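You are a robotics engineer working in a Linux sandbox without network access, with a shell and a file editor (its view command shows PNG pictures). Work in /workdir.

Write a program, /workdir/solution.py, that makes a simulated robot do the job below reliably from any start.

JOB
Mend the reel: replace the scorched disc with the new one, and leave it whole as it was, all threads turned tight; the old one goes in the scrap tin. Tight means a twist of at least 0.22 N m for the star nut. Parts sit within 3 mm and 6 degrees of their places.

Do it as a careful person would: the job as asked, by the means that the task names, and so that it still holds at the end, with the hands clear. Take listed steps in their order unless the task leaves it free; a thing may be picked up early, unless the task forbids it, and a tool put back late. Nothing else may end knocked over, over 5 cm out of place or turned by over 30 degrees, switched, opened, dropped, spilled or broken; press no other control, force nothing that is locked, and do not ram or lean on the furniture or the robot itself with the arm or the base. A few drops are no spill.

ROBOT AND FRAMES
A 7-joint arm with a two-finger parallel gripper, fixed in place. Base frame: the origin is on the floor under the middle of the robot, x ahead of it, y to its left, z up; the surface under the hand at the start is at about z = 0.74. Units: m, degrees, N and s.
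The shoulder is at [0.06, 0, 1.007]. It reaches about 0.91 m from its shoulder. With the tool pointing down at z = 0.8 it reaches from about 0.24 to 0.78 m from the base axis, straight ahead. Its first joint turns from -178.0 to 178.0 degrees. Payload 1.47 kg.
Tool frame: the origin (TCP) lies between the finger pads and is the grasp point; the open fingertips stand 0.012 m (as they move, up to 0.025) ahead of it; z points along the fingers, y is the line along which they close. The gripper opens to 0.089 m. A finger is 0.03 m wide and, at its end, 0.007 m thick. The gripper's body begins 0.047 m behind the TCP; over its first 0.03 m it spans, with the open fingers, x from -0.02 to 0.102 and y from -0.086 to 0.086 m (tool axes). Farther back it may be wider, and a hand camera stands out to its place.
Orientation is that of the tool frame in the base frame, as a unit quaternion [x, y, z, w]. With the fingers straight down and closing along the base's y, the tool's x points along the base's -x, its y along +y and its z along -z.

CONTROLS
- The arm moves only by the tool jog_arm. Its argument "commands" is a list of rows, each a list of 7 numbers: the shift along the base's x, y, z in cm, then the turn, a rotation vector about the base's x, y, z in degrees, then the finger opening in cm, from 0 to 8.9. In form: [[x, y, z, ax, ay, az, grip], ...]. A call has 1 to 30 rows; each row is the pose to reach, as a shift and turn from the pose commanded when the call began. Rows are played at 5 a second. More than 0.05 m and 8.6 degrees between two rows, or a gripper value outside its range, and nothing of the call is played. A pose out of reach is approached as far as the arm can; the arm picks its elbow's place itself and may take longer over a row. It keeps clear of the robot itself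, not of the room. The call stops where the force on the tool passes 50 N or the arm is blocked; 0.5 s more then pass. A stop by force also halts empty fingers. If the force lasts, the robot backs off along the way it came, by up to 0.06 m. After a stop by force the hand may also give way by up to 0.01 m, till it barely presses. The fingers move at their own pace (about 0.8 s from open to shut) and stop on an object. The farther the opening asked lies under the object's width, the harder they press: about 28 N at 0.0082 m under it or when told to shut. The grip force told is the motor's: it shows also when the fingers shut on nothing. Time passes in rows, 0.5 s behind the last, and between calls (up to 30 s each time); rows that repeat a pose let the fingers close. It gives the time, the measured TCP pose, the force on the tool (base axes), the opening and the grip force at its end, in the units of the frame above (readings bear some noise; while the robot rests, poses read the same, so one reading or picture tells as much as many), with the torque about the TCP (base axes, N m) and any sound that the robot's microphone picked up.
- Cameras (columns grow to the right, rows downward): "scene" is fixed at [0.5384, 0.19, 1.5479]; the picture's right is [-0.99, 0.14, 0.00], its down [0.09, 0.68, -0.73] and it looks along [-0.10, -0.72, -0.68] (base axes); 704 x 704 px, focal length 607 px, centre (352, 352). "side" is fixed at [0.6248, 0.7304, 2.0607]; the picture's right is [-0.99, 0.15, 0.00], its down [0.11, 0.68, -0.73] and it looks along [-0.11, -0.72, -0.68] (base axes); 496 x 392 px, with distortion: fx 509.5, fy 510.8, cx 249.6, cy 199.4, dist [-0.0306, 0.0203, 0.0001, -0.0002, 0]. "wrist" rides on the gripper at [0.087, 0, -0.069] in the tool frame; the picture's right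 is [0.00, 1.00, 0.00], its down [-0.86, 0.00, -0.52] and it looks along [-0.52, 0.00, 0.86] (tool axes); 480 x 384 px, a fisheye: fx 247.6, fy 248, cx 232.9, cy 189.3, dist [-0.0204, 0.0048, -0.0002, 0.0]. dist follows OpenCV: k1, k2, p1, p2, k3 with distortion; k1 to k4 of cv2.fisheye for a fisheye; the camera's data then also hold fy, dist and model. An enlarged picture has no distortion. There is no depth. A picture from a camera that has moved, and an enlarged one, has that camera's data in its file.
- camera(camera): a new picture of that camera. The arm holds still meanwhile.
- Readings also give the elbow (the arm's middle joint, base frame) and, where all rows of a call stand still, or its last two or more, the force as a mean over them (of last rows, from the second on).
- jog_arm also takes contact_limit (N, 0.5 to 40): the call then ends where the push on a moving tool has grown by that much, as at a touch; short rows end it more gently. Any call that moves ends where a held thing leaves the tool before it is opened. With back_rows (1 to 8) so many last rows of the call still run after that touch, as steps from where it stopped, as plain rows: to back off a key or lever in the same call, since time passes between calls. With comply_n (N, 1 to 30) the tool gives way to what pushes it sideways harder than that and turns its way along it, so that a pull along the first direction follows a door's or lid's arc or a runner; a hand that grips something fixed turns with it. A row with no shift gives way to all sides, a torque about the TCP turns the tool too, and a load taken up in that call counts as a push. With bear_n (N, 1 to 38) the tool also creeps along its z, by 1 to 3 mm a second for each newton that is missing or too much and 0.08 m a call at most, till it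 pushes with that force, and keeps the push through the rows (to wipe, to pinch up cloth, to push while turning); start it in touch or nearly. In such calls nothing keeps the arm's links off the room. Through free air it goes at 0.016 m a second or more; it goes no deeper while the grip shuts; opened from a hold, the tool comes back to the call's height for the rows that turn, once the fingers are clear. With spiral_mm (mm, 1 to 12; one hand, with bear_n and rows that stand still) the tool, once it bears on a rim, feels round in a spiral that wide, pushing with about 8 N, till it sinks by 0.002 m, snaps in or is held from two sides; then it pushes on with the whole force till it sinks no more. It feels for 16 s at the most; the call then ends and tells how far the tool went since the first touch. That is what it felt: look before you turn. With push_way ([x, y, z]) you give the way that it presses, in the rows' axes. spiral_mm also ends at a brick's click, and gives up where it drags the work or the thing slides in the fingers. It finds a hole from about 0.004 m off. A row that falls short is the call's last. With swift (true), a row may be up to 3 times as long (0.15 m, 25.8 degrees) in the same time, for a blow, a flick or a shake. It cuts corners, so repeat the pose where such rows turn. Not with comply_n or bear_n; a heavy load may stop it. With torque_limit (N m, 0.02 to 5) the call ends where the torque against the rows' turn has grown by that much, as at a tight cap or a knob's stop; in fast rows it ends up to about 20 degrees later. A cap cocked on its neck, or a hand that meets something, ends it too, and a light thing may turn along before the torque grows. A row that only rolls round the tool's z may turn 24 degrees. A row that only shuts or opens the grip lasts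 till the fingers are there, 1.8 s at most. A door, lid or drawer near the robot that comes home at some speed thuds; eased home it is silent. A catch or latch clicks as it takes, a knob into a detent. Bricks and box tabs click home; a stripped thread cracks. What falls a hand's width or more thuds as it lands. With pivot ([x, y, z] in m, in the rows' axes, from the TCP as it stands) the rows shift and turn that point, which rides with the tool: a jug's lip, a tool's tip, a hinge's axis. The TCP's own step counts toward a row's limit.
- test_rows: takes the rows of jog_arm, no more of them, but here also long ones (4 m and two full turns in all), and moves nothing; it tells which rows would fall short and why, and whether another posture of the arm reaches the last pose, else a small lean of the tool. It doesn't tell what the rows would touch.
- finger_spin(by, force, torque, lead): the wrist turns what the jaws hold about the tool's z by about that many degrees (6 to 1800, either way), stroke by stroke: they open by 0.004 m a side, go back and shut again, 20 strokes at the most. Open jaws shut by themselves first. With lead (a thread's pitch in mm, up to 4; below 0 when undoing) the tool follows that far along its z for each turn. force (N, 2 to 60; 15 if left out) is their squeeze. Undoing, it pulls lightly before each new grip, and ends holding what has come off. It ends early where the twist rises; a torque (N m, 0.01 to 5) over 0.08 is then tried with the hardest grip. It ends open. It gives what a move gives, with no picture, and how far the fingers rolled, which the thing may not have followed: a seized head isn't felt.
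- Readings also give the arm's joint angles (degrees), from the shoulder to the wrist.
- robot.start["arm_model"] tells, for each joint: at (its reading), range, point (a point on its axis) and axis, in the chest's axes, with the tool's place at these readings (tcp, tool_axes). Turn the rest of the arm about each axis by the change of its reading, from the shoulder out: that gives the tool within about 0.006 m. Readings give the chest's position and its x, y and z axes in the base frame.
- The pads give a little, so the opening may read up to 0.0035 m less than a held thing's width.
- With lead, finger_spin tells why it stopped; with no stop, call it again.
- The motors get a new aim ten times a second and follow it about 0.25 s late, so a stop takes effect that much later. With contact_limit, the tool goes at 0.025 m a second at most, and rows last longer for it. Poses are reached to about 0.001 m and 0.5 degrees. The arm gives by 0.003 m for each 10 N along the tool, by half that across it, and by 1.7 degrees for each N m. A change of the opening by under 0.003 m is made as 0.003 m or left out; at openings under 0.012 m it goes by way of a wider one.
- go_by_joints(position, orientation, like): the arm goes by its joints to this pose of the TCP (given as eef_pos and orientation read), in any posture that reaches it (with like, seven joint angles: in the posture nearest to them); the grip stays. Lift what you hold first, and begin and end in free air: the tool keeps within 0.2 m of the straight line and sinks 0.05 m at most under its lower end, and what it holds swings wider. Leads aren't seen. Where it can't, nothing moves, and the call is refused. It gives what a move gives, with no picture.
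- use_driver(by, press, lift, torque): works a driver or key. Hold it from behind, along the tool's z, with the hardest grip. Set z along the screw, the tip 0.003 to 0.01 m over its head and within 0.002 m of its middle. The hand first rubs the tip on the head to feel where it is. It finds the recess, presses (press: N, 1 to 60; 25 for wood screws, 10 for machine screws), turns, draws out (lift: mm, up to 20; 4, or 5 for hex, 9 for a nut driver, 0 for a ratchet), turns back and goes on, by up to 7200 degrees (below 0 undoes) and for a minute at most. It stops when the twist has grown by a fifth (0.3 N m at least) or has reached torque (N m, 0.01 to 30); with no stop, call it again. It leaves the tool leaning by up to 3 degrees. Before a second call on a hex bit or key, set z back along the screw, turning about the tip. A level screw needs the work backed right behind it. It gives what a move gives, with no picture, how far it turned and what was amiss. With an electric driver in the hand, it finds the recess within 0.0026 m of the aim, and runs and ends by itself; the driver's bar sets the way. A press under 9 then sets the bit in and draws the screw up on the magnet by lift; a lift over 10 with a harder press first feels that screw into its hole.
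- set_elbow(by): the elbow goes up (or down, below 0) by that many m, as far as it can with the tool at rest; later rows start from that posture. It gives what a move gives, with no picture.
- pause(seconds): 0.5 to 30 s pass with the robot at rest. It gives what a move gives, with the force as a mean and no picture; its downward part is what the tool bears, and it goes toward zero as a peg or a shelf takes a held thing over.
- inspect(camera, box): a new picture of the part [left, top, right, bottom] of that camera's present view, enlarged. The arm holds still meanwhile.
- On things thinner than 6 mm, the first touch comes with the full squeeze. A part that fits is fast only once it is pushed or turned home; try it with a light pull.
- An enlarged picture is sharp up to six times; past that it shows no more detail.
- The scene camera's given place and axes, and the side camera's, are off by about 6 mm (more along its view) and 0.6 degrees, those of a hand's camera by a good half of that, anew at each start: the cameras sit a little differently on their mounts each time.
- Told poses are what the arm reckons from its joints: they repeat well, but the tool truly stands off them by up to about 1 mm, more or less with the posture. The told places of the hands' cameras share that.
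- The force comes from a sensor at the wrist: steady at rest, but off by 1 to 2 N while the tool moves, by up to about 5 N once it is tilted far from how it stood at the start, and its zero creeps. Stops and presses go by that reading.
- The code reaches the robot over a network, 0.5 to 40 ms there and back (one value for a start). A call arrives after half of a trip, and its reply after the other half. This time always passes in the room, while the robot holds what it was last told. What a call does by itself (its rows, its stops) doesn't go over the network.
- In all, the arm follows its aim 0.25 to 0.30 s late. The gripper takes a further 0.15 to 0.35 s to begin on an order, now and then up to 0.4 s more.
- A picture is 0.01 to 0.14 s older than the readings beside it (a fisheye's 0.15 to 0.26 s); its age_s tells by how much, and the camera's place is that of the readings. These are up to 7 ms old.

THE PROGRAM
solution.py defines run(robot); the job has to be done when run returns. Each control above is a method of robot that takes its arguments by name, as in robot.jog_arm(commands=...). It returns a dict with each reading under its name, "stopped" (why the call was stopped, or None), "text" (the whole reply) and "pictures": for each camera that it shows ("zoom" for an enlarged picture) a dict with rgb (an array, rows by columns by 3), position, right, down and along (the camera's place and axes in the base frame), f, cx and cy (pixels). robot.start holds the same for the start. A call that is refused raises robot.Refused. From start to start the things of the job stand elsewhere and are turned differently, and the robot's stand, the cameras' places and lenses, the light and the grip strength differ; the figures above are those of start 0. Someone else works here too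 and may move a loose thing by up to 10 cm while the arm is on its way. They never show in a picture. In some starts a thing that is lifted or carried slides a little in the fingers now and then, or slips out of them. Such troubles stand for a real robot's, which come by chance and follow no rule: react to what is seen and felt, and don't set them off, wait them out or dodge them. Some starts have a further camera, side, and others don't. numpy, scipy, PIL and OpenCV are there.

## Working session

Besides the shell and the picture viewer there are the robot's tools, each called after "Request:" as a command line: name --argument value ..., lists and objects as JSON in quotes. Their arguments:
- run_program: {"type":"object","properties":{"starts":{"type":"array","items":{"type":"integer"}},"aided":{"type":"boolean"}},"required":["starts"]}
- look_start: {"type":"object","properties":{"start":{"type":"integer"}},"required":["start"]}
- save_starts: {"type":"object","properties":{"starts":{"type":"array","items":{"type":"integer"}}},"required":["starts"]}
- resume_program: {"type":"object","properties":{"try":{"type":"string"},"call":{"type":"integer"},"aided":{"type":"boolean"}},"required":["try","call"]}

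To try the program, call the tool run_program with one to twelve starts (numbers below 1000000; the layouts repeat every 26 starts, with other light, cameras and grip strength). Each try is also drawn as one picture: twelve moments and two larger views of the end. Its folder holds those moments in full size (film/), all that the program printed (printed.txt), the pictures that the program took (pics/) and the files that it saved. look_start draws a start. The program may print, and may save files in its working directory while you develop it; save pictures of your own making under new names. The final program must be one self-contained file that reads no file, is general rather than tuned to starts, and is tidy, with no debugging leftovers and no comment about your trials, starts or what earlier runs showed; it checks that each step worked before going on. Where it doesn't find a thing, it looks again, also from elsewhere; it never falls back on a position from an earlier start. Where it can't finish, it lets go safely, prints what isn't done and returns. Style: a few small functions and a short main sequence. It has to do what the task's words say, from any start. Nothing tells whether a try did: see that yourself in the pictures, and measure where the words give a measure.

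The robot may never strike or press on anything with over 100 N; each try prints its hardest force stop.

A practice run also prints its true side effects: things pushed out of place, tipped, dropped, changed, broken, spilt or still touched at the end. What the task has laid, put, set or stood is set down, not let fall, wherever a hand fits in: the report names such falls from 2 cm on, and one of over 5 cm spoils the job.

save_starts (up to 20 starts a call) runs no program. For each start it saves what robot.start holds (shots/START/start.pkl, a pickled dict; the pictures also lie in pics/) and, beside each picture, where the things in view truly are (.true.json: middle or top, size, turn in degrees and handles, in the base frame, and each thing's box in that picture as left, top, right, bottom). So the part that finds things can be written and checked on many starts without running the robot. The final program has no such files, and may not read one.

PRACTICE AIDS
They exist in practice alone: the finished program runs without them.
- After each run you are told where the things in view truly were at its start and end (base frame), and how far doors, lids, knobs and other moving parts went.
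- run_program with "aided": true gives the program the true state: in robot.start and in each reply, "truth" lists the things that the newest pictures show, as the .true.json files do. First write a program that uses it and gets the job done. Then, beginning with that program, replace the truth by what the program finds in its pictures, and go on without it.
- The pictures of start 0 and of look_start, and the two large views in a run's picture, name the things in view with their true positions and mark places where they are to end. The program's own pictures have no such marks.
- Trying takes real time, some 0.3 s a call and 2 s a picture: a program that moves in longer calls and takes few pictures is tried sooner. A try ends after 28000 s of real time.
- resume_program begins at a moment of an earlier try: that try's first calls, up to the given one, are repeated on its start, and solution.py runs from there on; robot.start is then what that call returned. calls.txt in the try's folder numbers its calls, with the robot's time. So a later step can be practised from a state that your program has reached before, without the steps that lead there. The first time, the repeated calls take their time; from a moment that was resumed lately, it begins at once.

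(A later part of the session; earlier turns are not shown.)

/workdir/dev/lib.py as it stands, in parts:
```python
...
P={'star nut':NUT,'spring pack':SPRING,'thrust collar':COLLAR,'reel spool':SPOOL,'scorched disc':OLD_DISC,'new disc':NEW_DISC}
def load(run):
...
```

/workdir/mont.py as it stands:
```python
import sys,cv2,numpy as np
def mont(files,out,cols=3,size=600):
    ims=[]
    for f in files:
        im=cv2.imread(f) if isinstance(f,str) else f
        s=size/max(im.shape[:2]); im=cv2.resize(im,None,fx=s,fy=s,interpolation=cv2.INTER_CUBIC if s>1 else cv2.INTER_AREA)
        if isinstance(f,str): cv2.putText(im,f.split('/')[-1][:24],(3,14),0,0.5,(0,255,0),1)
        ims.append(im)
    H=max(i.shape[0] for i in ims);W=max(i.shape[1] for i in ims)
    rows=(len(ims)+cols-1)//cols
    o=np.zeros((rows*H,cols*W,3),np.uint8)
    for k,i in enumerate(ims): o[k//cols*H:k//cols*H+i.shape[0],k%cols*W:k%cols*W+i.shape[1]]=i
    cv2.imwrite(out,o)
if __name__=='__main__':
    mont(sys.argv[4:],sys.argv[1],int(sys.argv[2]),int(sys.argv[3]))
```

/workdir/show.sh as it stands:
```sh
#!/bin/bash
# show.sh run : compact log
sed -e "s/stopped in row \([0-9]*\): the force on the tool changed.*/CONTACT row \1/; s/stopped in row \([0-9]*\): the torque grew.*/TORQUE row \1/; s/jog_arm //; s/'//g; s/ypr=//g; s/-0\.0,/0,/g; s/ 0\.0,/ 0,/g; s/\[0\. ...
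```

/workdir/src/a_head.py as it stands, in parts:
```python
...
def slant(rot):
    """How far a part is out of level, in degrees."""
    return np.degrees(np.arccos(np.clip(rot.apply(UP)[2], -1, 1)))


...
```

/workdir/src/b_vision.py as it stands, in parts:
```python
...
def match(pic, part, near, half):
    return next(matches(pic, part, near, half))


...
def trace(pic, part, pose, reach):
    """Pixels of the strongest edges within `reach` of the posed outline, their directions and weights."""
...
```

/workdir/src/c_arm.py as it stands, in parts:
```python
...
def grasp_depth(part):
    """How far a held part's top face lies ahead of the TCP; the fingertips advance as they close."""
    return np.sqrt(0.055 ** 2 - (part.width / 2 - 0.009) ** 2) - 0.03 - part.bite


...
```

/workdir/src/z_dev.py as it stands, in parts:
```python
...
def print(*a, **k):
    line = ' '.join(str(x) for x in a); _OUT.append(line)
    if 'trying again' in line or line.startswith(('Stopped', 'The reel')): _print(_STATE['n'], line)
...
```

```bash
cd /workdir; cat > dev/slips.py <<'E'
exec(open('/workdir/dev/lib.py').read())
# the pose of each part relative to the tool whenever it changes while it is held; moves of parts that are not held
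for run in sys.argv[1:]:
    TR=pickle.load(open(glob.glob(f'/workdir/runs/{run}*/tr.pkl')[0],'rb')); print('==',run)
    last={}; lastw={}
    for e in TR:
        R=Rot.from_quat(e['q'])
        for t in e['truth'] or []:
            if 'centre' not in t: continue
            c=np.array(t['centre']); n=t['name']; rel=R.inv().apply(c-e['p'])
            held=n in P and abs(e['o']-P[n].width)<.004 and np.linalg.norm(rel)<.05 and abs(rel[2]-grasp_depth(P[n])-P[n].height/2)<.02
            if held:
                if n in last and (np.linalg.norm(rel-last[n][0])>.0018 or abs(t['tilt']-last[n][1])>2):
                    print(e['n'],'t%.0f'%e['t'],n,'slide',np.round((rel-last[n][0])*1000,1),'rel',np.round(rel*1000,1),'tilt',last[n][1],'->',t['tilt'],'tooltilt %.0f'%(180-slant(R)),'z',c[2])
                    last[n]=(rel,t['tilt'])
                last.setdefault(n,(rel,t['tilt']))
            else:
                was=last.pop(n,None)
                if n in lastw and (np.linalg.norm(c-lastw[n][0])>.004 or abs(t['tilt']-lastw[n][1])>3): print(e['n'],'t%.0f'%e['t'],n,'FELL' if was is not None else 'MOVED',np.round(lastw[n][0]*1000),'(call %d)'%lastw[n][2],'->',np.round(c*1000),'tilt',t['tilt'],'tcp',np.round(np.array(e['p'])*1000))
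            lastw[n]=(c,t['tilt'],e['n'])
E
python3 dev/slips.py 017_start1{2,3,4,5,6,7,8,9} 016_start7 2>&1 | cut -c1-190
```

```text
== 017_start12
152 t212 thrust collar MOVED [576. 148. 745.] (call 150) -> [630. 123. 745.] tilt 0 tcp [576. 149. 806.]
242 t314 new disc FELL [660.   0. 870.] (call 241) -> [660.   0. 786.] tilt 0 tcp [661.   0. 816.]
== 017_start13
== 017_start14
96 t145 star nut slide [ 0.8 -1.7 -0.3] rel [-0.4 -1.2 17.1] tilt 0 -> 1 tooltilt 0 z 0.779
== 017_start15
== 017_start16
239 t357 new disc slide [ 0.3 -1.2 -1.4] rel [-0.1 -0.2 21.2] tilt 0 -> 0 tooltilt 0 z 0.786
253 t372 reel spool MOVED [494.  66. 768.] (call 251) -> [452. 109. 768.] tilt 0 tcp [495.  66. 840.]
== 017_start17
37 t47 star nut slide [-2.9 -0.5 -0.2] rel [-0.9 -0.9 18.3] tilt 0 -> 0 tooltilt 0 z 0.85
43 t58 star nut slide [-2.5 -0.5  0.1] rel [-0.6 -0.8 18.9] tilt 0 -> 0 tooltilt 0 z 0.851
49 t68 star nut slide [-2.5 -0.4 -0.2] rel [-0.5 -1.  18.2] tilt 0 -> 0 tooltilt 0 z 0.852
55 t79 star nut slide [-2.4 -0.5  1. ] rel [ 0.  -0.8 19.2] tilt 0 -> 0 tooltilt 0 z 0.852
61 t89 star nut slide [-2.4 -0.7 -0.1] rel [-0.8 -1.1 19.4] tilt 0 -> 0 tooltilt 0 z 0.853
67 t100 star nut slide [-2.3 -0.5 -0.1] rel [-0.2 -0.9 18.8] tilt 0 -> 0 tooltilt 0 z 0.854
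73 t110 star nut slide [-2.6 -0.4  0.2] rel [-0.4 -0.9 18.9] tilt 0 -> 0 tooltilt 0 z 0.855
79 t121 star nut slide [-2.5 -0.5 -0. ] rel [-0.5 -0.9 18.3] tilt 0 -> 0 tooltilt 0 z 0.856
85 t131 star nut slide [-2.7 -0.3  0.2] rel [-0.5 -0.8 18.9] tilt 0 -> 0 tooltilt 0 z 0.857
91 t142 star nut slide [-2.6 -0.4  0.7] rel [-0.8 -0.9 18.6] tilt 0 -> 1 tooltilt 0 z 0.857
94 t147 star nut FELL [660. 301. 887.] (call 93) -> [535. 331. 748.] tilt 180 tcp [509. 298. 905.]
129 t188 star nut FELL [536. 331. 887.] (call 128) -> [522. 309. 748.] tilt 180 tcp [515. 306. 905.]
144 t208 star nut slide [-1.   2.2 -0.3] rel [-2.1  0.8 18.7] tilt 180 -> 180 tooltilt 0 z 0.778
146 t209 star nut slide [-0. -1.  0.] rel [-2.2 -0.2 18.7] tilt 180 -> 177 tooltilt 3 z 0.78
203 t278 spring pack FELL [660. 300. 855.] (call 202) -> [660. 300. 835.] tilt 0 tcp [659. 303. 905.]
295 t396 scorched disc slide [ 2.4  0.8 -0.3] rel [ 1.3  1.1 21.6] tilt 0 -> 0 tooltilt 0 z 0.883
296 t400 scorched disc slide [ 0.2 -2.3 -0.2] rel [ 1.5 -1.2 21.4] tilt 0 -> 0 tooltilt 0 z 0.883
320 t427 new disc MOVED [566.  79. 745.] (call 318) -> [576.  96. 745.] tilt 0 tcp [566.  81. 805.]
321 t428 new disc MOVED [576.  96. 745.] (call 320) -> [606. 141. 745.] tilt 0 tcp [566.  81. 805.]
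372 t485 new disc slide [-0.2 -0.1  2.8] rel [-1.8  0.  25.8] tilt 0 -> 1 tooltilt 0 z 0.867
451 t590 spring pack slide [-2.1  1.8  0.9] rel [-1.   0.9 21.3] tilt 0 -> 0 tooltilt 0 z 0.884
489 t639 star nut slide [2.2 0.5 0.4] rel [-3.7 -0.4 18.4] tilt 180 -> 179 tooltilt 2 z 0.849
492 t647 star nut slide [-2.3  1.   1.2] rel [-6.   0.6 19.6] tilt 179 -> 179 tooltilt 0 z 0.885
496 t650 star nut slide [-0.1 -0.8  1. ] rel [-6.1 -0.2 20.6] tilt 179 -> 176 tooltilt 5 z 0.776
588 t756 star nut slide [-0.4 -0.8 -1.5] rel [-6.5 -0.9 19. ] tilt 176 -> 180 tooltilt 0 z 0.748
597 t766 star nut FELL [661. 299. 887.] (call 596) -> [532. 290. 748.] tilt 180 tcp [510. 299. 906.]
621 t793 star nut slide [-1.  -0.2 -0.8] rel [-2.1 -1.4 17.7] tilt 180 -> 176 tooltilt 0 z 0.862
622 t811 star nut slide [0.3 0.2 0.8] rel [-1.8 -1.2 18.5] tilt 176 -> 180 tooltilt 1 z 0.849
624 t817 star nut slide [ 2.8  0.3 -0.4] rel [ 1.  -0.9 18.1] tilt 180 -> 180 tooltilt 1 z 0.849
627 t825 star nut slide [-3.4  1.5 -0.1] rel [-2.4  0.5 18. ] tilt 180 -> 180 tooltilt 0 z 0.882
677 t881 star nut slide [ 0.2  0.  -0.3] rel [-7.7 -1.2 18.4] tilt 180 -> 177 tooltilt 3 z 0.872
679 t884 star nut slide [-0.3  1.8  0. ] rel [-8.   0.6 18.4] tilt 177 -> 180 tooltilt 0 z 0.887
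== 017_start18
200 t278 scorched disc slide [ 1.4  0.7 -1. ] rel [ 1.2  0.5 21.3] tilt 1 -> 1 tooltilt 0 z 0.883
== 017_start19
Traceback (most recent call last):
  File "/workdir/dev/slips.py", line 4, in <module>
    TR=pickle.load(open(glob.glob(f'/workdir/runs/{run}*/tr.pkl')[0],'rb')); print('==',run)
                        ~~~~~~~~~~~~~~~~~~~~~~~~~~~~~~~~~~~~~~~~~^^^
IndexError: list index out of range
```

```bash
cd /workdir; cat >> dev/lib.py <<'E'
def sheet(items,cols=3,size=520,out='/workdir/pics/m.png'):
    ims=[]
    for run,n in items:
        if run not in _C: _C[run]=load(run)
        im=np.ascontiguousarray(_C[run][n]['pic']['rgb'][...,::-1]); cv2.putText(im,f'{run[4:]} {n}',(3,14),0,0.5,(0,255,0),1); ims.append(im)
    mont(ims,out,cols,size)
_C={}
E
./show.sh runs/017_start17 150 | awk '/^94 /,/^16[0-9] /' | grep -v "pause\|^[0-9]* t[0-9]* {rows" | head -70
```

```text
      T star nut [0.535, 0.331, 0.748] yaw 96.0 tilt 180 [0.74, 0.756]
the star nut left the fingers; trying again
98 inspect {camera: wrist, box: [113, 21, 350, 245]}
   > best (..) -> Pose([533.7 333.1 756. ] [35.  0.  0.] s=0.87)
103 inspect {camera: wrist, box: [135, 109, 327, 274]}
   > best (..) -> Pose([536. 332. 751.] [35.  0.  0.] s=0.78)
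   > refine (star nut,Pose([536. 332. 751.] [35.  0.  0.] s=0.78),0.0050) -> Pose([537.5 331.2 747.2] [35.9  0.   0. ] s=0.44)
   > close_look (star nut,Pose([533.7 333.1 756. ] [35.  0.  0.] s=0.87)) -> None
107 camera {camera: wrist}
111 inspect {camera: wrist, box: [111, 19, 352, 247]}
   > best (..) -> Pose([533.4 332.7 756. ] [35.  0.  0.] s=0.84)
114 inspect {camera: wrist, box: [136, 108, 328, 274]}
   > best (..) -> Pose([535.6 332.7 751. ] [35.  0.  0.] s=0.78)
   > refine (star nut,Pose([535.6 332.7 751. ] [35.  0.  0.] s=0.78),0.0050) -> Pose([536.4 332.1 748.4] [35.1 -0.   0. ] s=0.40)
   > close_look (star nut,Pose([533.4 332.7 756. ] [35.  0.  0.] s=0.84)) -> None
118 inspect {camera: wrist, box: [96, 16, 368, 269]}
   > best (..) -> Pose([534.9 333.9 756. ] [35.  0.  0.] s=0.87)
123 inspect {camera: wrist, box: [136, 108, 328, 274]}
   > best (..) -> Pose([536.  331.6 751. ] [35.  0.  0.] s=0.77)
   > refine (star nut,Pose([536.  331.6 751. ] [35.  0.  0.] s=0.77),0.0050) -> Pose([537.2 331.  750.7] [36.1  0.   0. ] s=0.36)
   > refine (star nut,Pose([532.6 333.8 756. ] [35.  0.  0.] s=0.76)) -> Pose([534.  332.8 756. ] [36.5  0.  -0. ] s=0.41)
   > close_look (star nut,Pose([534.9 333.9 756. ] [35.  0.  0.] s=0.87)) -> Pose([534.  332.8 756. ] [36.5  0.  -0. ] s=0.41)
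125 t182 {contact_limit: 4, rows: 7, last: [0, 0, -3.0, 0, 0, 0, 5.5]} p [533.6 333.1 766.1] yaw 156.5 j7 -106.3 F [0, -0.4, -0.3] Tz 0.0 o 0.0543  
127 t185 {contact_limit: 12, rows: 5, last: [0, 0, 2.0, 0, 0, 0, 2.9]} p [533.9 333.1 786.4] yaw 156.5 j7 -107.1 F [0, -0.3, -0.9] Tz 0.0 o 0.0391  
      T star nut [0.522, 0.309, 0.748] yaw 56.0 tilt 180 [0.74, 0.756]
the star nut left the fingers; trying again
133 inspect {camera: wrist, box: [112, 21, 349, 244]}
   > best (..) -> Pose([519.7 311.4 756. ] [55.  0.  0.] s=0.85)
136 inspect {camera: wrist, box: [135, 109, 327, 274]}
   > best (..) -> Pose([523.  311.4 751. ] [55.  0.  0.] s=0.79)
   > refine (star nut,Pose([523.  311.4 751. ] [55.  0.  0.] s=0.79),0.0050) -> Pose([525.6 310.5 748.6] [50.6  0.   0. ] s=0.32)
   > refine (star nut,Pose([519.1 311.1 756. ] [55.  0.  0.] s=0.77)) -> Pose([520.4 311.2 756. ] [57.8 -0.   0. ] s=0.36)
   > close_look (star nut,Pose([519.7 311.4 756. ] [55.  0.  0.] s=0.85)) -> Pose([520.4 311.2 756. ] [57.8 -0.   0. ] s=0.36)
138 t199 {contact_limit: 4, rows: 7, last: [0, 0, -3.0, 0, 0, 0, 5.5]} p [520.9 311.5 766.9] yaw 177.7 j7 -127.0 F [-0.1, -0.2, 0.2] Tz 0.0 o 0.0547  
140 t202 {contact_limit: 12, rows: 5, last: [0, 0, 2.0, 0, 0, 0, 2.9]} p [520.6 311.3 786.5] yaw 177.7 j7 -127.9 F [0.1, -0.2, -0.8] Tz 0.0 o 0.0391  
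145 inspect {camera: wrist, box: [150, 190, 312, 307]}
      T star nut [0.51, 0.297, 0.778] yaw -29.0 tilt 180 [0.77, 0.786]
   > refine (star nut,Pose([509.  303.7 786. ] [30.  0.  0.] s=0.48),0.0005,0.1000) -> Pose([509.  305.6 786. ] [30.6 -0.1 -0.5] s=0.37)
   > refine (star nut,Pose([509.  303.7 786. ] [30.  0.  0.] s=0.48),0.0050,0.2000) -> Pose([509.3 302.7 783.3] [29.8  2.1 -1.7] s=0.36)
   > in_hand (star nut) -> Pose([ 3.6  0.2 13.4] [ 61.5  -2.  178.2] s=0.36)
147 t211 {contact_limit: 3, rows: 8, last: [0, 0, -3.76, 0, 0, 0, 2.9]} p [509.  294.4 767.7] yaw 91.4 j7 -48.7 F [-0.3, -0.3, 0.2] Tz 0.0 o 0.0391 CO
      T star nut [0.51, 0.294, 0.749] yaw -29.0 tilt 178 [0.74, 0.758]
   > lower (Pose([ 3.6  0.2 13.4] [ 61.5  -2.  178.2] s=0.36),0.7560) -> -0.0015
      T star nut [0.51, 0.294, 0.748] yaw -29.0 tilt 180 [0.74, 0.756]
153 inspect {camera: wrist, box: [113, 21, 350, 245]}
   > best (..) -> Pose([508.5 296.5 756. ] [30.  0.  0.] s=0.84)
156 inspect {camera: wrist, box: [135, 108, 327, 273]}
   > best (..) -> Pose([509.6 295.4 751. ] [30.  0.  0.] s=0.74)
   > refine (star nut,Pose([509.6 295.4 751. ] [30.  0.  0.] s=0.74),0.0050) -> Pose([511.3 294.5 747.8] [31.  0. -0.] s=0.54)
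   > close_look (star nut,Pose([508.5 296.5 756. ] [30.  0.  0.] s=0.84)) -> None
160 camera {camera: wrist}
```

```bash
cd /workdir; ./show.sh runs/017_start13 150 | awk '/===== shift_part.*star nut,park/,/===== shift_part.*spring/' | grep inspect | tail -3; python3 - <<'E'
exec(open('/workdir/dev/lib.py').read())
L=load('017_start13'); ns=[n for n in L if 85<n<125]; print(ns)
sheet([('017_start17',98),('017_start17',103),('017_start17',145),('017_start13',ns[2]),('017_start13',ns[0]),('017_start18',277),('017_start18',282),('017_start14',164),('017_start14',169)])
E
```

```text
97 inspect {camera: wrist, box: [152, 190, 313, 307]}
105 inspect {camera: wrist, box: [114, 21, 350, 244]}
108 inspect {camera: wrist, box: [136, 110, 327, 274]}
[97, 105, 108, 112, 115, 124]
```

View /workdir/pics/m.png

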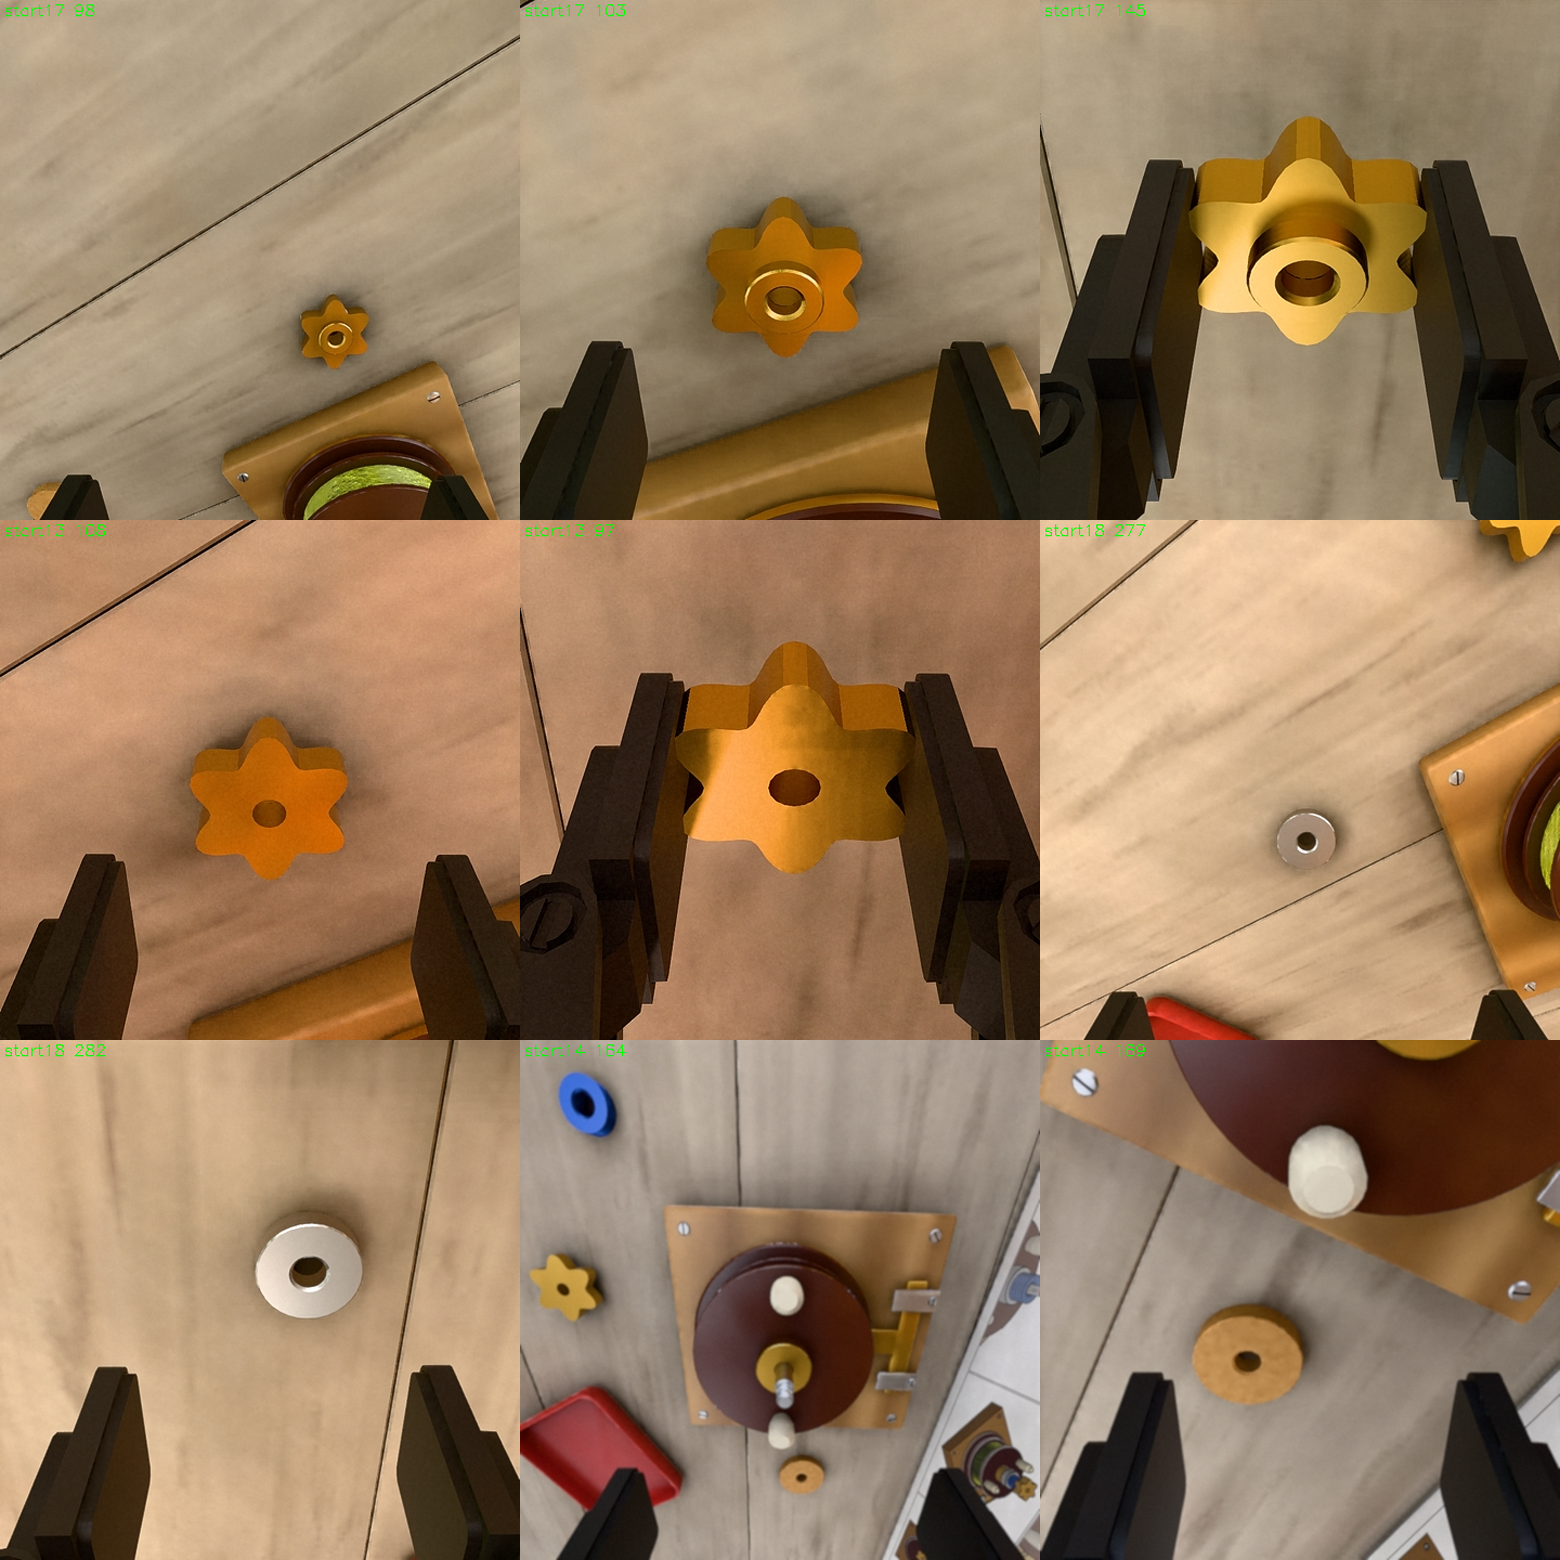

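```bash
cd /workdir; for n in 93 94 128 129 202 203 360 361 596 597; do grep "^$n " runs/017_start17/trace.txt | cut -c1-400; done; grep "^24[12] " runs/017_start12/trace.txt | cut -c1-400; echo; ./show.sh runs/017_start12 170 | awk '/^242 /,/^266 /' | grep -v "pause\|^[0-9]* t[0-9]* {rows"; echo;  ./show.sh runs/017_start17 170 | awk '/^33[5-9] /,/^372 /' | grep -v "pause\|^[0-9]* t[0-9]* {rows"
```

```text
93 t145 jog_arm {'rows': 1, 'last': [0.0, 0.0, 1.71, 0.0, 0.0, 0.0, 2.9]} p [659.7 301.6 905.5] yaw 146.6 j7 -110.7 F [-0.1, -0.1, -0.4] Tz 0.01 o 0.0391  
94 t147 jog_arm {'rows': 7, 'last': [-15.0, -0.32, 0.0, 0.0, 0.0, -55.51, 2.9]} p [509.1 298.4 904.8] yaw 91.3 j7 -51.9 F [-0.1, -0.2, -0.1] Tz 0.0 o 0.0293 stopped in row 7: the held thing left the tool; the commanded pose is now the measured one heard: thud
128 t186 jog_arm {'rows': 3, 'last': [0.0, 0.0, 11.85, 0.0, 0.0, 0.0, 2.9]} p [534.2 333.  905. ] yaw 156.5 j7 -111.1 F [0.2, -0.2, -0.9] Tz 0.01 o 0.0391  
129 t188 jog_arm {'rows': 9, 'last': [-2.44, -3.41, 0.0, 0.0, 0.0, -65.28, 2.9]} p [515.2 305.8 905.3] yaw 104.7 j7 -64.3 F [-0.4, -0.2, -0.2] Tz 0.01 o 0.0285 stopped in row 8: the held thing left the tool; the commanded pose is now the measured one heard: thud
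202 t277 jog_arm {'contact_limit': 12, 'rows': 5, 'last': [0.0, 0.0, 2.0, 0.0, 0.0, 0.0, 1.4]} p [660.1 302.1 875.6] yaw 91.3 j7 -58.3 F [0.0, -0.6, -0.9] Tz 0.0 o 0.0239  
203 t278 jog_arm {'rows': 1, 'last': [0.0, 0.0, 2.93, 0.0, 0.0, 0.0, 1.4]} p [658.9 302.6 905. ] yaw 91.5 j7 -58.6 F [-0.3, -0.6, -0.2] Tz 0.0 o 0.0141 stopped in row 1: the held thing left the tool; the commanded pose is now the measured one 
360 t471 jog_arm {'rows': 2, 'last': [0.0, 0.0, 0.0, 0.0, 0.0, 0.0, 3.4]} p [659.7 301.1 810. ] yaw 91.1 j7 -56.7 F [0.35, -0.99, -0.86] Tz 0.01 o 0.0433  
361 t473 jog_arm {'contact_limit': 12, 'rows': 5, 'last': [0.0, 0.0, 2.0, 0.0, 0.0, 0.0, 3.4]} p [659.8 301.3 829.8] yaw 91.1 j7 -57.0 F [0.5, -1.3, -0.9] Tz 0.01 o 0.0334 stopped in row 5: the held thing left the tool; the commanded pose is now the measured one 
596 t764 jog_arm {'rows': 1, 'last': [0.0, 0.0, 1.37, 0.0, -0.0, -0.0, 2.9]} p [656.  303.4 905.4] yaw 146.6 j7 -110.4 F [-0.1, -0.8, -1.5] Tz 0.02 o 0.0391  
597 t766 jog_arm {'rows': 8, 'last': [-14.61, -0.48, 0.0, 1.68, 2.04, -55.5, 2.9]} p [509.9 298.9 905.7] yaw 91.1 j7 -52.6 F [0.3, -0.7, -1.5] Tz 0.0 o 0.0289 stopped in row 8: the held thing left the tool; the commanded pose is now the measured one heard: thud
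241 t310 jog_arm {'rows': 1, 'last': [-0.01, 0.02, -0.01, 0.0, 0.0, -0.0, 3.4]} p [660.    0.4 893.1] yaw 91.5 j7 -85.1 F [-0.3, 0.2, 0.6] Tz 0.0 o 0.0431  
242 t314 jog_arm {'contact_limit': 3, 'rows': 19, 'last': [0.0, 0.0, -9.22, 0.0, 0.0, 0.0, 3.4]} p [660.7   0.3 815.7] yaw 91.5 j7 -83.7 F [-0.2, 0.1, 1.0] Tz -0.01 o 0.034 stopped in row 17: the held thing left the tool; the commanded pose is now the measured one 

242 t314 {contact_limit: 3, rows: 19, last: [0, 0, -9.22, 0, 0, 0, 3.4]} p [660.7   0.3 815.7] yaw 91.5 j7 -83.7 F [-0.2, 0.1, 1.0] Tz -0.01 o 0.034 stopped in row 17: th
      T new disc [0.66, 0, 0.786] yaw -92.0 tilt 0 [0.781, 0.791]
the new disc left the fingers; trying again
245 inspect {camera: wrist, box: [116, 21, 349, 240]}
   > best (..) -> Pose([659.6   5.8 800. ] [0. 0. 0.] s=0.71)
248 inspect {camera: wrist, box: [136, 108, 328, 274]}
   > best (..) -> Pose([659.6   9.1 800. ] [0. 0. 0.] s=0.62)
   > refine (new disc,Pose([659.6   9.1 800. ] [0. 0. 0.] s=0.62),0.0050) -> Pose([660.5   1.2 792. ] [-0.  0.  0.] s=0.56)
   > refine (new disc,Pose([661.6   0.5 791.1] [0. 0. 0.] s=0.55)) -> Pose([660.6   0.5 791.2] [ 0. -0. -0.] s=0.64)
   > close_look (new disc,Pose([659.6   5.8 800. ] [0. 0. 0.] s=0.71)) -> Pose([660.6   0.5 791.2] [ 0. -0. -0.] s=0.64)
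250 t323 {contact_limit: 4, rows: 7, last: [0, 0, -3.0, 0, 0, 0, 6.0]} p [660.2   0.2 808.7] yaw 91.5 j7 -83.6 F [-0.1, 0.2, 0.7] Tz 0.0 o 0.0597  
252 t326 {contact_limit: 12, rows: 5, last: [0, 0, 2.0, 0, 0, 0, 3.4]} p [660.4   0.7 828.7] yaw 91.5 j7 -84.0 F [-0.2, 0.2, 0.2] Tz 0.01 o 0.0441  
      T new disc [0.66, 0, 0.806] yaw -92.0 tilt 0 [0.801, 0.811]
      T new disc [0.66, 0, 0.87] yaw -92.0 tilt 0 [0.864, 0.875]
      T new disc [0.66, 0, 0.869] yaw -92.0 tilt 0 [0.864, 0.874]
255 inspect {camera: wrist, box: [155, 181, 309, 297]}
   > refine (new disc,Pose([660.6   2.  874.6] [0. 0. 0.] s=0.59),0.0005,0.1000) -> Pose([660.6   1.1 874.3] [-0.   0.1 -0.6] s=0.59)
   > in_hand (new disc) -> Pose([ 0.3 -0.  18.1] [ 91.5  -0.2 179.4] s=0.59)
257 t333 {contact_limit: 3, rows: 19, last: [0, 0, -9.13, 0, 0, 0, 3.4]} p [660.4   0.  809.1] yaw 91.5 j7 -83.6 F [-0.2, 0.3, 0.9] Tz -0.01 o 0.0441 CONTACT row 19
      T brass ratchet [0.66, 0, 0.777] yaw -90.0 tilt 0 [0.772, 0.781]
      T new disc [0.66, -0.001, 0.786] yaw -92.0 tilt 0 [0.781, 0.791]
   > lower (Pose([ 0.3 -0.  18.1] [ 91.5  -0.2 179.4] s=0.59),0.7910) -> 0.0000
      T brass ratchet [0.66, 0, 0.776] yaw -90.0 tilt 0 [0.772, 0.781]
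262 inspect {camera: wrist, box: [98, 15, 366, 266]}
   > best (..) -> Pose([660.5   4.9 800. ] [0. 0. 0.] s=0.76)
265 inspect {camera: wrist, box: [136, 108, 328, 273]}
   > best (..) -> Pose([659.4  12.6 805. ] [0. 0. 0.] s=0.62)
   > refine (new disc,Pose([659.4  12.6 805. ] [0. 0. 0.] s=0.62),0.0050) -> Pose([659.2   9.8 801. ] [-0. -0.  0.] s=0.26)
   > refine (new disc,Pose([660.3   9.8 801. ] [0. 0. 0.] s=0.64)) -> Pose([660.1   9.8 801. ] [-0.  0.  0.] s=0.34)
   > close_look (new disc,Pose([660.5   4.9 800. ] [0. 0. 0.] s=0.76)) -> Pose([660.1   9.8 801. ] [-0.  0.  0.] s=0.34)
the new disc does not sit in its place; trying again

336 t444 {contact_limit: 12, rows: 5, last: [0, 0, 2.0, 0, 0, 0, 3.4]} p [606.2 142.3 788.9] yaw 51.1 j7 -31.1 F [0.2, -0.8, -0.6] Tz 0.0 o 0.0437  
      T new disc [0.606, 0.141, 0.766] yaw -22.0 tilt 0 [0.761, 0.771]
      T new disc [0.605, 0.141, 0.882] yaw -22.0 tilt 0 [0.876, 0.887]
      T new disc [0.66, 0.299, 0.882] yaw 12.0 tilt 0 [0.877, 0.887]
      T new disc [0.66, 0.3, 0.87] yaw 12.0 tilt 0 [0.865, 0.875]
      T new disc [0.66, 0.3, 0.871] yaw 12.0 tilt 0 [0.866, 0.876]
341 inspect {camera: wrist, box: [155, 182, 307, 297]}
   > refine (new disc,Pose([659.4 302.3 875.6] [0. 0. 0.] s=0.60),0.0005,0.1000) -> Pose([659.4 301.6 875.3] [-0.  -0.4  0.4] s=0.75)
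   > in_hand (new disc) -> Pose([ 0.2 -0.1 18.6] [  91.1    0.4 -179.6] s=0.75)
      T new disc [0.66, 0.3, 0.87] yaw 12.0 tilt 0 [0.865, 0.875]
343 t454 {contact_limit: 3, rows: 19, last: [0, 0, -9.22, 0, 0, 0, 3.4]} p [660.  301.3 809.3] yaw 91.1 j7 -56.7 F [0.2, -0.6, -0.3] Tz 0.01 o 0.0433 CONTACT row 19
      T new disc [0.66, 0.3, 0.786] yaw 12.0 tilt 0 [0.781, 0.791]
   > lower (Pose([ 0.2 -0.1 18.6] [  91.1    0.4 -179.6] s=0.75),0.7910) -> -0.0003
348 inspect {camera: wrist, box: [97, 14, 365, 265]}
   > best (..) -> Pose([659.6 306.3 800. ] [0. 0. 0.] s=0.75)
351 inspect {camera: wrist, box: [135, 108, 328, 273]}
   > best (..) -> Pose([659.6 312.9 805. ] [0. 0. 0.] s=0.63)
   > refine (new disc,Pose([659.6 312.9 805. ] [0. 0. 0.] s=0.63),0.0050) -> Pose([658.2 309.4 801.7] [ 0. -0.  0.] s=0.41)
   > refine (new disc,Pose([660.4 310.5 801.7] [0. 0. 0.] s=0.63)) -> Pose([660.4 310.9 801.6] [0. 0. 0.] s=0.33)
   > close_look (new disc,Pose([659.6 306.3 800. ] [0. 0. 0.] s=0.75)) -> Pose([660.4 310.9 801.6] [0. 0. 0.] s=0.33)
the new disc does not sit in its place; trying again
354 inspect {camera: wrist, box: [95, 14, 367, 268]}
   > best (..) -> Pose([660.4 306.5 800. ] [0. 0. 0.] s=0.73)
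357 inspect {camera: wrist, box: [135, 107, 328, 273]}
   > best (..) -> Pose([660.4 308.7 800. ] [0. 0. 0.] s=0.64)
   > refine (new disc,Pose([660.4 308.7 800. ] [0. 0. 0.] s=0.64),0.0050) -> Pose([660.1 302.  791.8] [ 0. -0.  0.] s=0.54)
   > refine (new disc,Pose([661.2 303.  791.8] [0. 0. 0.] s=0.54)) -> Pose([660.1 301.9 791.7] [ 0. -0.  0.] s=0.50)
   > close_look (new disc,Pose([660.4 306.5 800. ] [0. 0. 0.] s=0.73)) -> Pose([660.1 301.9 791.7] [ 0. -0.  0.] s=0.50)
359 t470 {contact_limit: 4, rows: 7, last: [0, 0, -3.0, 0, 0, 0, 6.0]} p [659.7 301.1 809.9] yaw 91.1 j7 -56.7 F [0.4, -1.1, -0.6] Tz 0.01 o 0.0597  
361 t473 {contact_limit: 12, rows: 5, last: [0, 0, 2.0, 0, 0, 0, 3.4]} p [659.8 301.3 829.8] yaw 91.1 j7 -57.0 F [0.5, -1.3, -0.9] Tz 0.01 o 0.0334 stopped in row 5: the 
the new disc left the fingers; trying again
364 inspect {camera: wrist, box: [115, 20, 348, 240]}
   > best (..) -> Pose([658.7 306.8 800. ] [0. 0. 0.] s=0.70)
367 inspect {camera: wrist, box: [136, 109, 328, 274]}
   > best (..) -> Pose([658.7 310.1 800. ] [0. 0. 0.] s=0.67)
   > refine (new disc,Pose([658.7 310.1 800. ] [0. 0. 0.] s=0.67),0.0050) -> Pose([659.5 302.5 791.7] [-0. -0.  0.] s=0.64)
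   > refine (new disc,Pose([658.4 303.  790.9] [0. 0. 0.] s=0.54)) -> Pose([659.5 301.9 790.9] [-0. -0. -0.] s=0.59)
   > close_look (new disc,Pose([658.7 306.8 800. ] [0. 0. 0.] s=0.70)) -> Pose([659.5 301.9 790.9] [-0. -0. -0.] s=0.59)
369 t481 {contact_limit: 4, rows: 7, last: [0, 0, -3.0, 0, 0, 0, 6.0]} p [659.8 301.6 809.1] yaw 91.1 j7 -56.7 F [0.1, -0.7, -0.8] Tz 0.01 o 0.06  
371 t484 {contact_limit: 12, rows: 5, last: [0, 0, 2.0, 0, 0, 0, 3.4]} p [659.5 301.6 829. ] yaw 91.1 j7 -57.0 F [0.2, -0.8, -1.0] Tz 0.01 o 0.0433  
      T new disc [0.66, 0.3, 0.806] yaw 12.0 tilt 0 [0.801, 0.811]
```

```bash
cd /workdir; ./show.sh runs/017_start16 200 | grep -B22 "did not catch" | grep -v pause; echo;  ./show.sh runs/017_start17 170 | awk '/^677 /,/^720 /' | grep -v "pause\|^[0-9]* t[0-9]* {rows" | head -30
```

```text
350 t510 {rows: 2, last: [0, 0, 0, 0, 0, 0, 2.9]} p [510.7 195.1 766.5] yaw 150.0 j7 -117.7 F [0.23, -0.27, 0.55] Tz 0.01 o 0.0391  
351 t511 {contact_limit: 12, rows: 5, last: [0, 0, 2.0, 0, 0, 0, 2.9]} p [511.1 194.7 786.1] yaw 149.9 j7 -118.8 F [0.3, -0.1, -0.5] Tz 0.01 o 0.0391  
352 t512 {rows: 3, last: [0, 0, 11.86, 0, 0, 0, 2.9]} p [509.7 194.3 904.9] yaw 149.9 j7 -123.8 F [0.1, -0.2, -0.4] Tz 0.0 o 0.0391  
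353 t514 {rows: 4, last: [14.97, 0.47, 0, 0, 0, -11.59, 2.9]} p [661.  199.2 904.4] yaw 138.3 j7 -114.1 F [0.3, -0.1, 0.0] Tz 0.0 o 0.0391  
354 t515 {rows: 1, last: [0, 0, -1.35, 0, 0, 0, 2.9]} p [660.3 198.8 892. ] yaw 138.4 j7 -114.0 F [0.4, -0.1, -0.3] Tz 0.0 o 0.0391  
356 inspect {camera: wrist, box: [151, 194, 313, 310]}
      T star nut [0.66, 0.199, 0.873] yaw 80.0 tilt 1 [0.864, 0.881]
   > refine (star nut,Pose([659.2 198.8 881.5] [20.  0.  0.] s=0.74),0.0005,0.1000) -> Pose([659.7 198.8 881.3] [20.1 -0.   0.9] s=0.87)
   > in_hand (star nut) -> Pose([ 0.1 -0.6  9.8] [ 118.4   -0.1 -179.2] s=0.87)
357 t517 {rows: 1, last: [0.05, 0.04, -0.07, 0, 0, 0, 2.9]} p [660.9 199.8 891. ] yaw 138.4 j7 -113.9 F [0.2, -0.2, -0.3] Tz 0.0 o 0.0391  
   > twist () -> 0.0075
362 t522 {contact_limit: 3, rows: 5, last: [0, 0, -2.5, 0, 0, 0, 2.9]} p [660.1 199.7 875.8] yaw 138.4 j7 -113.7 F [0, -0.2, -0.9] Tz 0.0 o 0.0391 CONTACT row 4
      T star nut [0.66, 0.2, 0.858] yaw 80.0 tilt 0 [0.85, 0.866]
   > lower (Pose([ 0.1 -0.6  9.8] [ 118.4   -0.1 -179.2] s=0.87),0.8640) -> 0.0020
363 t527 {rows: 20, last: [-0.11, -0.02, -0.08, 0, 0, 120.02, 2.9]} p [659.6 199.2 877.7] yaw -101.8 j7 110.0 F [0.2, -0.2, -0.2] Tz 0.01 o 0.0391  
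364 t529 {contact_limit: 4, rows: 7, last: [0, 0, 1.2, 0, 0, 0, 2.9]} p [659.8 199.4 890.4] yaw -101.4 j7 110.1 F [0.2, -0.2, -0.3] Tz 0.0 o 0.0391  
   > nut_is_caught () -> False
the star nut did not catch the thread; trying again

the star nut sits askew in the fingers; trying again
682 inspect {camera: wrist, box: [151, 192, 314, 310]}
      T star nut [0.509, 0.292, 0.778] yaw 92.0 tilt 180 [0.77, 0.786]
   > refine (star nut,Pose([507.7 299.9 787.1] [30.  0.  0.] s=0.51),0.0005,0.1000) -> Pose([508.6 301.5 787. ] [30.   0.6  1.6] s=0.44)
   > refine (star nut,Pose([507.7 299.9 787.1] [30.  0.  0.] s=0.51),0.0050,0.2000) -> Pose([508.5 297.2 783.2] [31.1  2.4  0.2] s=0.39)
   > in_hand (star nut) -> Pose([-2.5  0.2 13.1] [ 60.3  -2.4 179.8] s=0.39)
684 t889 {contact_limit: 3, rows: 8, last: [0, 0, -3.72, 0, 0, 0, 2.9]} p [507.8 301.9 767.7] yaw 91.5 j7 -54.5 F [-0.2, -1.2, -0.3] Tz 0.02 o 0.0391 CONTACT row 8
      T star nut [0.509, 0.294, 0.749] yaw 92.0 tilt 178 [0.74, 0.758]
   > lower (Pose([-2.5  0.2 13.1] [ 60.3  -2.4 179.8] s=0.39),0.7560) -> -0.0015
690 inspect {camera: wrist, box: [114, 24, 350, 247]}
   > best (..) -> Pose([507.4 297.6 756. ] [30.  0.  0.] s=0.83)
693 inspect {camera: wrist, box: [137, 112, 327, 275]}
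   > best (..) -> Pose([511.9 294.3 746. ] [30.  0.  0.] s=0.72)
   > refine (star nut,Pose([511.9 294.3 746. ] [30.  0.  0.] s=0.72),0.0050) -> Pose([510.8 295.  747.9] [31.7 -0.  -0. ] s=0.56)
   > close_look (star nut,Pose([507.4 297.6 756. ] [30.  0.  0.] s=0.83)) -> None
697 camera {camera: wrist}
701 inspect {camera: wrist, box: [112, 23, 352, 249]}
   > best (..) -> Pose([507.8 297.6 756. ] [30.  0.  0.] s=0.83)
704 inspect {camera: wrist, box: [136, 113, 327, 276]}
   > best (..) -> Pose([508.9 296.5 751. ] [30.  0.  0.] s=0.73)
   > refine (star nut,Pose([508.9 296.5 751. ] [30.  0.  0.] s=0.73),0.0050) -> Pose([510.4 295.3 748.3] [31.6 -0.  -0. ] s=0.54)
   > close_look (star nut,Pose([507.8 297.6 756. ] [30.  0.  0.] s=0.83)) -> None
708 inspect {camera: wrist, box: [98, 17, 369, 270]}
   > best (..) -> Pose([508.5 297.6 756. ] [30.  0.  0.] s=0.80)
713 inspect {camera: wrist, box: [137, 111, 328, 275]}
   > best (..) -> Pose([508.5 295.4 751. ] [30.  0.  0.] s=0.76)
   > refine (star nut,Pose([508.5 295.4 751. ] [30.  0.  0.] s=0.76),0.0050) -> Pose([510.3 294.8 748.1] [31.2 -0.   0. ] s=0.51)
   > close_look (star nut,Pose([508.5 297.6 756. ] [30.  0.  0.] s=0.80)) -> None
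715 camera {camera: scene}
717 camera {camera: side}
```

```bash
cd /workdir; grep "^36[2-9] \|^370 " runs/017_start16/trace.txt | cut -c1-420; python3 - <<'E'
import re,glob,numpy as np
for f in sorted(glob.glob('/workdir/runs/017_*/trace.txt')):
    z=[]
    for l in open(f):
        m=re.match(r'(\d+) t\d+ jog_arm \{.rows.*\} p \[ *([-\d.]+) +([-\d.]+) +([-\d.]+) *\]',l)
        if m and 899<float(m.group(4))<911: z.append(float(m.group(4))-905)
    z=np.array(z); print(f[14:25],[round(float(np.median(c)),1) for c in np.array_split(z,10)])
E
```

```text
362 t522 jog_arm {'contact_limit': 3, 'rows': 5, 'last': [0.0, 0.0, -2.5, 0.0, 0.0, 0.0, 2.9]} p [660.1 199.7 875.8] yaw 138.4 j7 -113.7 F [0.0, -0.2, -0.9] Tz 0.0 o 0.0391 stopped in row 4: the force on the tool changed by as much as was asked; the commanded pose now lies on the row's line, as far along as the tool got 
363 t527 jog_arm {'rows': 20, 'last': [-0.11, -0.02, -0.08, -0.0, -0.0, 120.02, 2.9]} p [659.6 199.2 877.7] yaw -101.8 j7 110.0 F [0.2, -0.2, -0.2] Tz 0.01 o 0.0391  
364 t529 jog_arm {'contact_limit': 4, 'rows': 7, 'last': [0.0, 0.0, 1.2, 0.0, 0.0, 0.0, 2.9]} p [659.8 199.4 890.4] yaw -101.4 j7 110.1 F [0.2, -0.2, -0.3] Tz 0.0 o 0.0391  
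365 t530 jog_arm {'rows': 1, 'last': [0.0, 0.0, 1.8, 0.0, 0.0, 0.0, 2.9]} p [659.2 199.6 907.7] yaw -101.4 j7 110.5 F [0.2, 0.0, -0.5] Tz 0.0 o 0.0391  
366 t535 jog_arm {'rows': 25, 'last': [-14.93, -0.45, 0.0, 0.0, -0.0, -166.74, 2.9]} p [510.1 195.2 907.9] yaw 91.3 j7 -67.7 F [0.3, 0.0, -0.3] Tz 0.01 o 0.0391  
367 t536 jog_arm {'rows': 3, 'last': [0.0, 0.0, -10.85, 0.0, 0.0, 0.0, 2.9]} p [509.8 195.6 799.4] yaw 91.3 j7 -68.1 F [0.3, -0.1, 0.0] Tz 0.0 o 0.0391  
368 t537 pause {'seconds': 0.5} p [509.7 195.4 799.7] yaw 91.3 j7 -68.1 F [0.1, -0.02, -0.24] Tz 0.01 o 0.0391  
369 inspect {'camera': 'wrist', 'box': [152, 191, 313, 307]}
370 t538 jog_arm {'rows': 1, 'last': [0.02, 0.08, -0.01, 0.0, 0.0, 0.0, 2.9]} p [510.5 196.1 799.4] yaw 91.3 j7 -68.1 F [0.1, 0.0, -0.2] Tz 0.01 o 0.0391  
017_start12 [0.4, 0.0, -0.2, -0.1, -0.1, -0.2, 0.0, -0.5, -0.1, 0.3]
017_start13 [-0.1, -0.4, -0.7, 0.0, -0.8, -0.8, -0.6, 0.2, 0.2, 0.6]
017_start14 [-1.6, -0.4, -0.2, -0.3, 0.0, -0.4, 0.0, 0.0, -0.3, 0.4]
017_start15 [0.2, 0.7, 0.1, -0.7, -0.6, -0.6, 0.2, 0.0, -0.4, -0.3]
017_start16 [-0.1, 0.0, -0.3, -0.8, -1.2, 0.4, -0.0, 0.0, -0.2, 0.5]
017_start17 [-0.1, 0.1, -0.2, 0.3, -0.3, 0.0, 0.2, 0.0, 0.1, -0.2]
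017_start18 [-0.2, -0.4, 0.0, -0.4, 0.1, 0.0, -0.2, -0.6, -0.1, -0.2]
017_start19 [0.3, -0.2, 0.0, -0.1, -0.3, -0.3, 0.1, 0.0, 0.1, 0.4]
```

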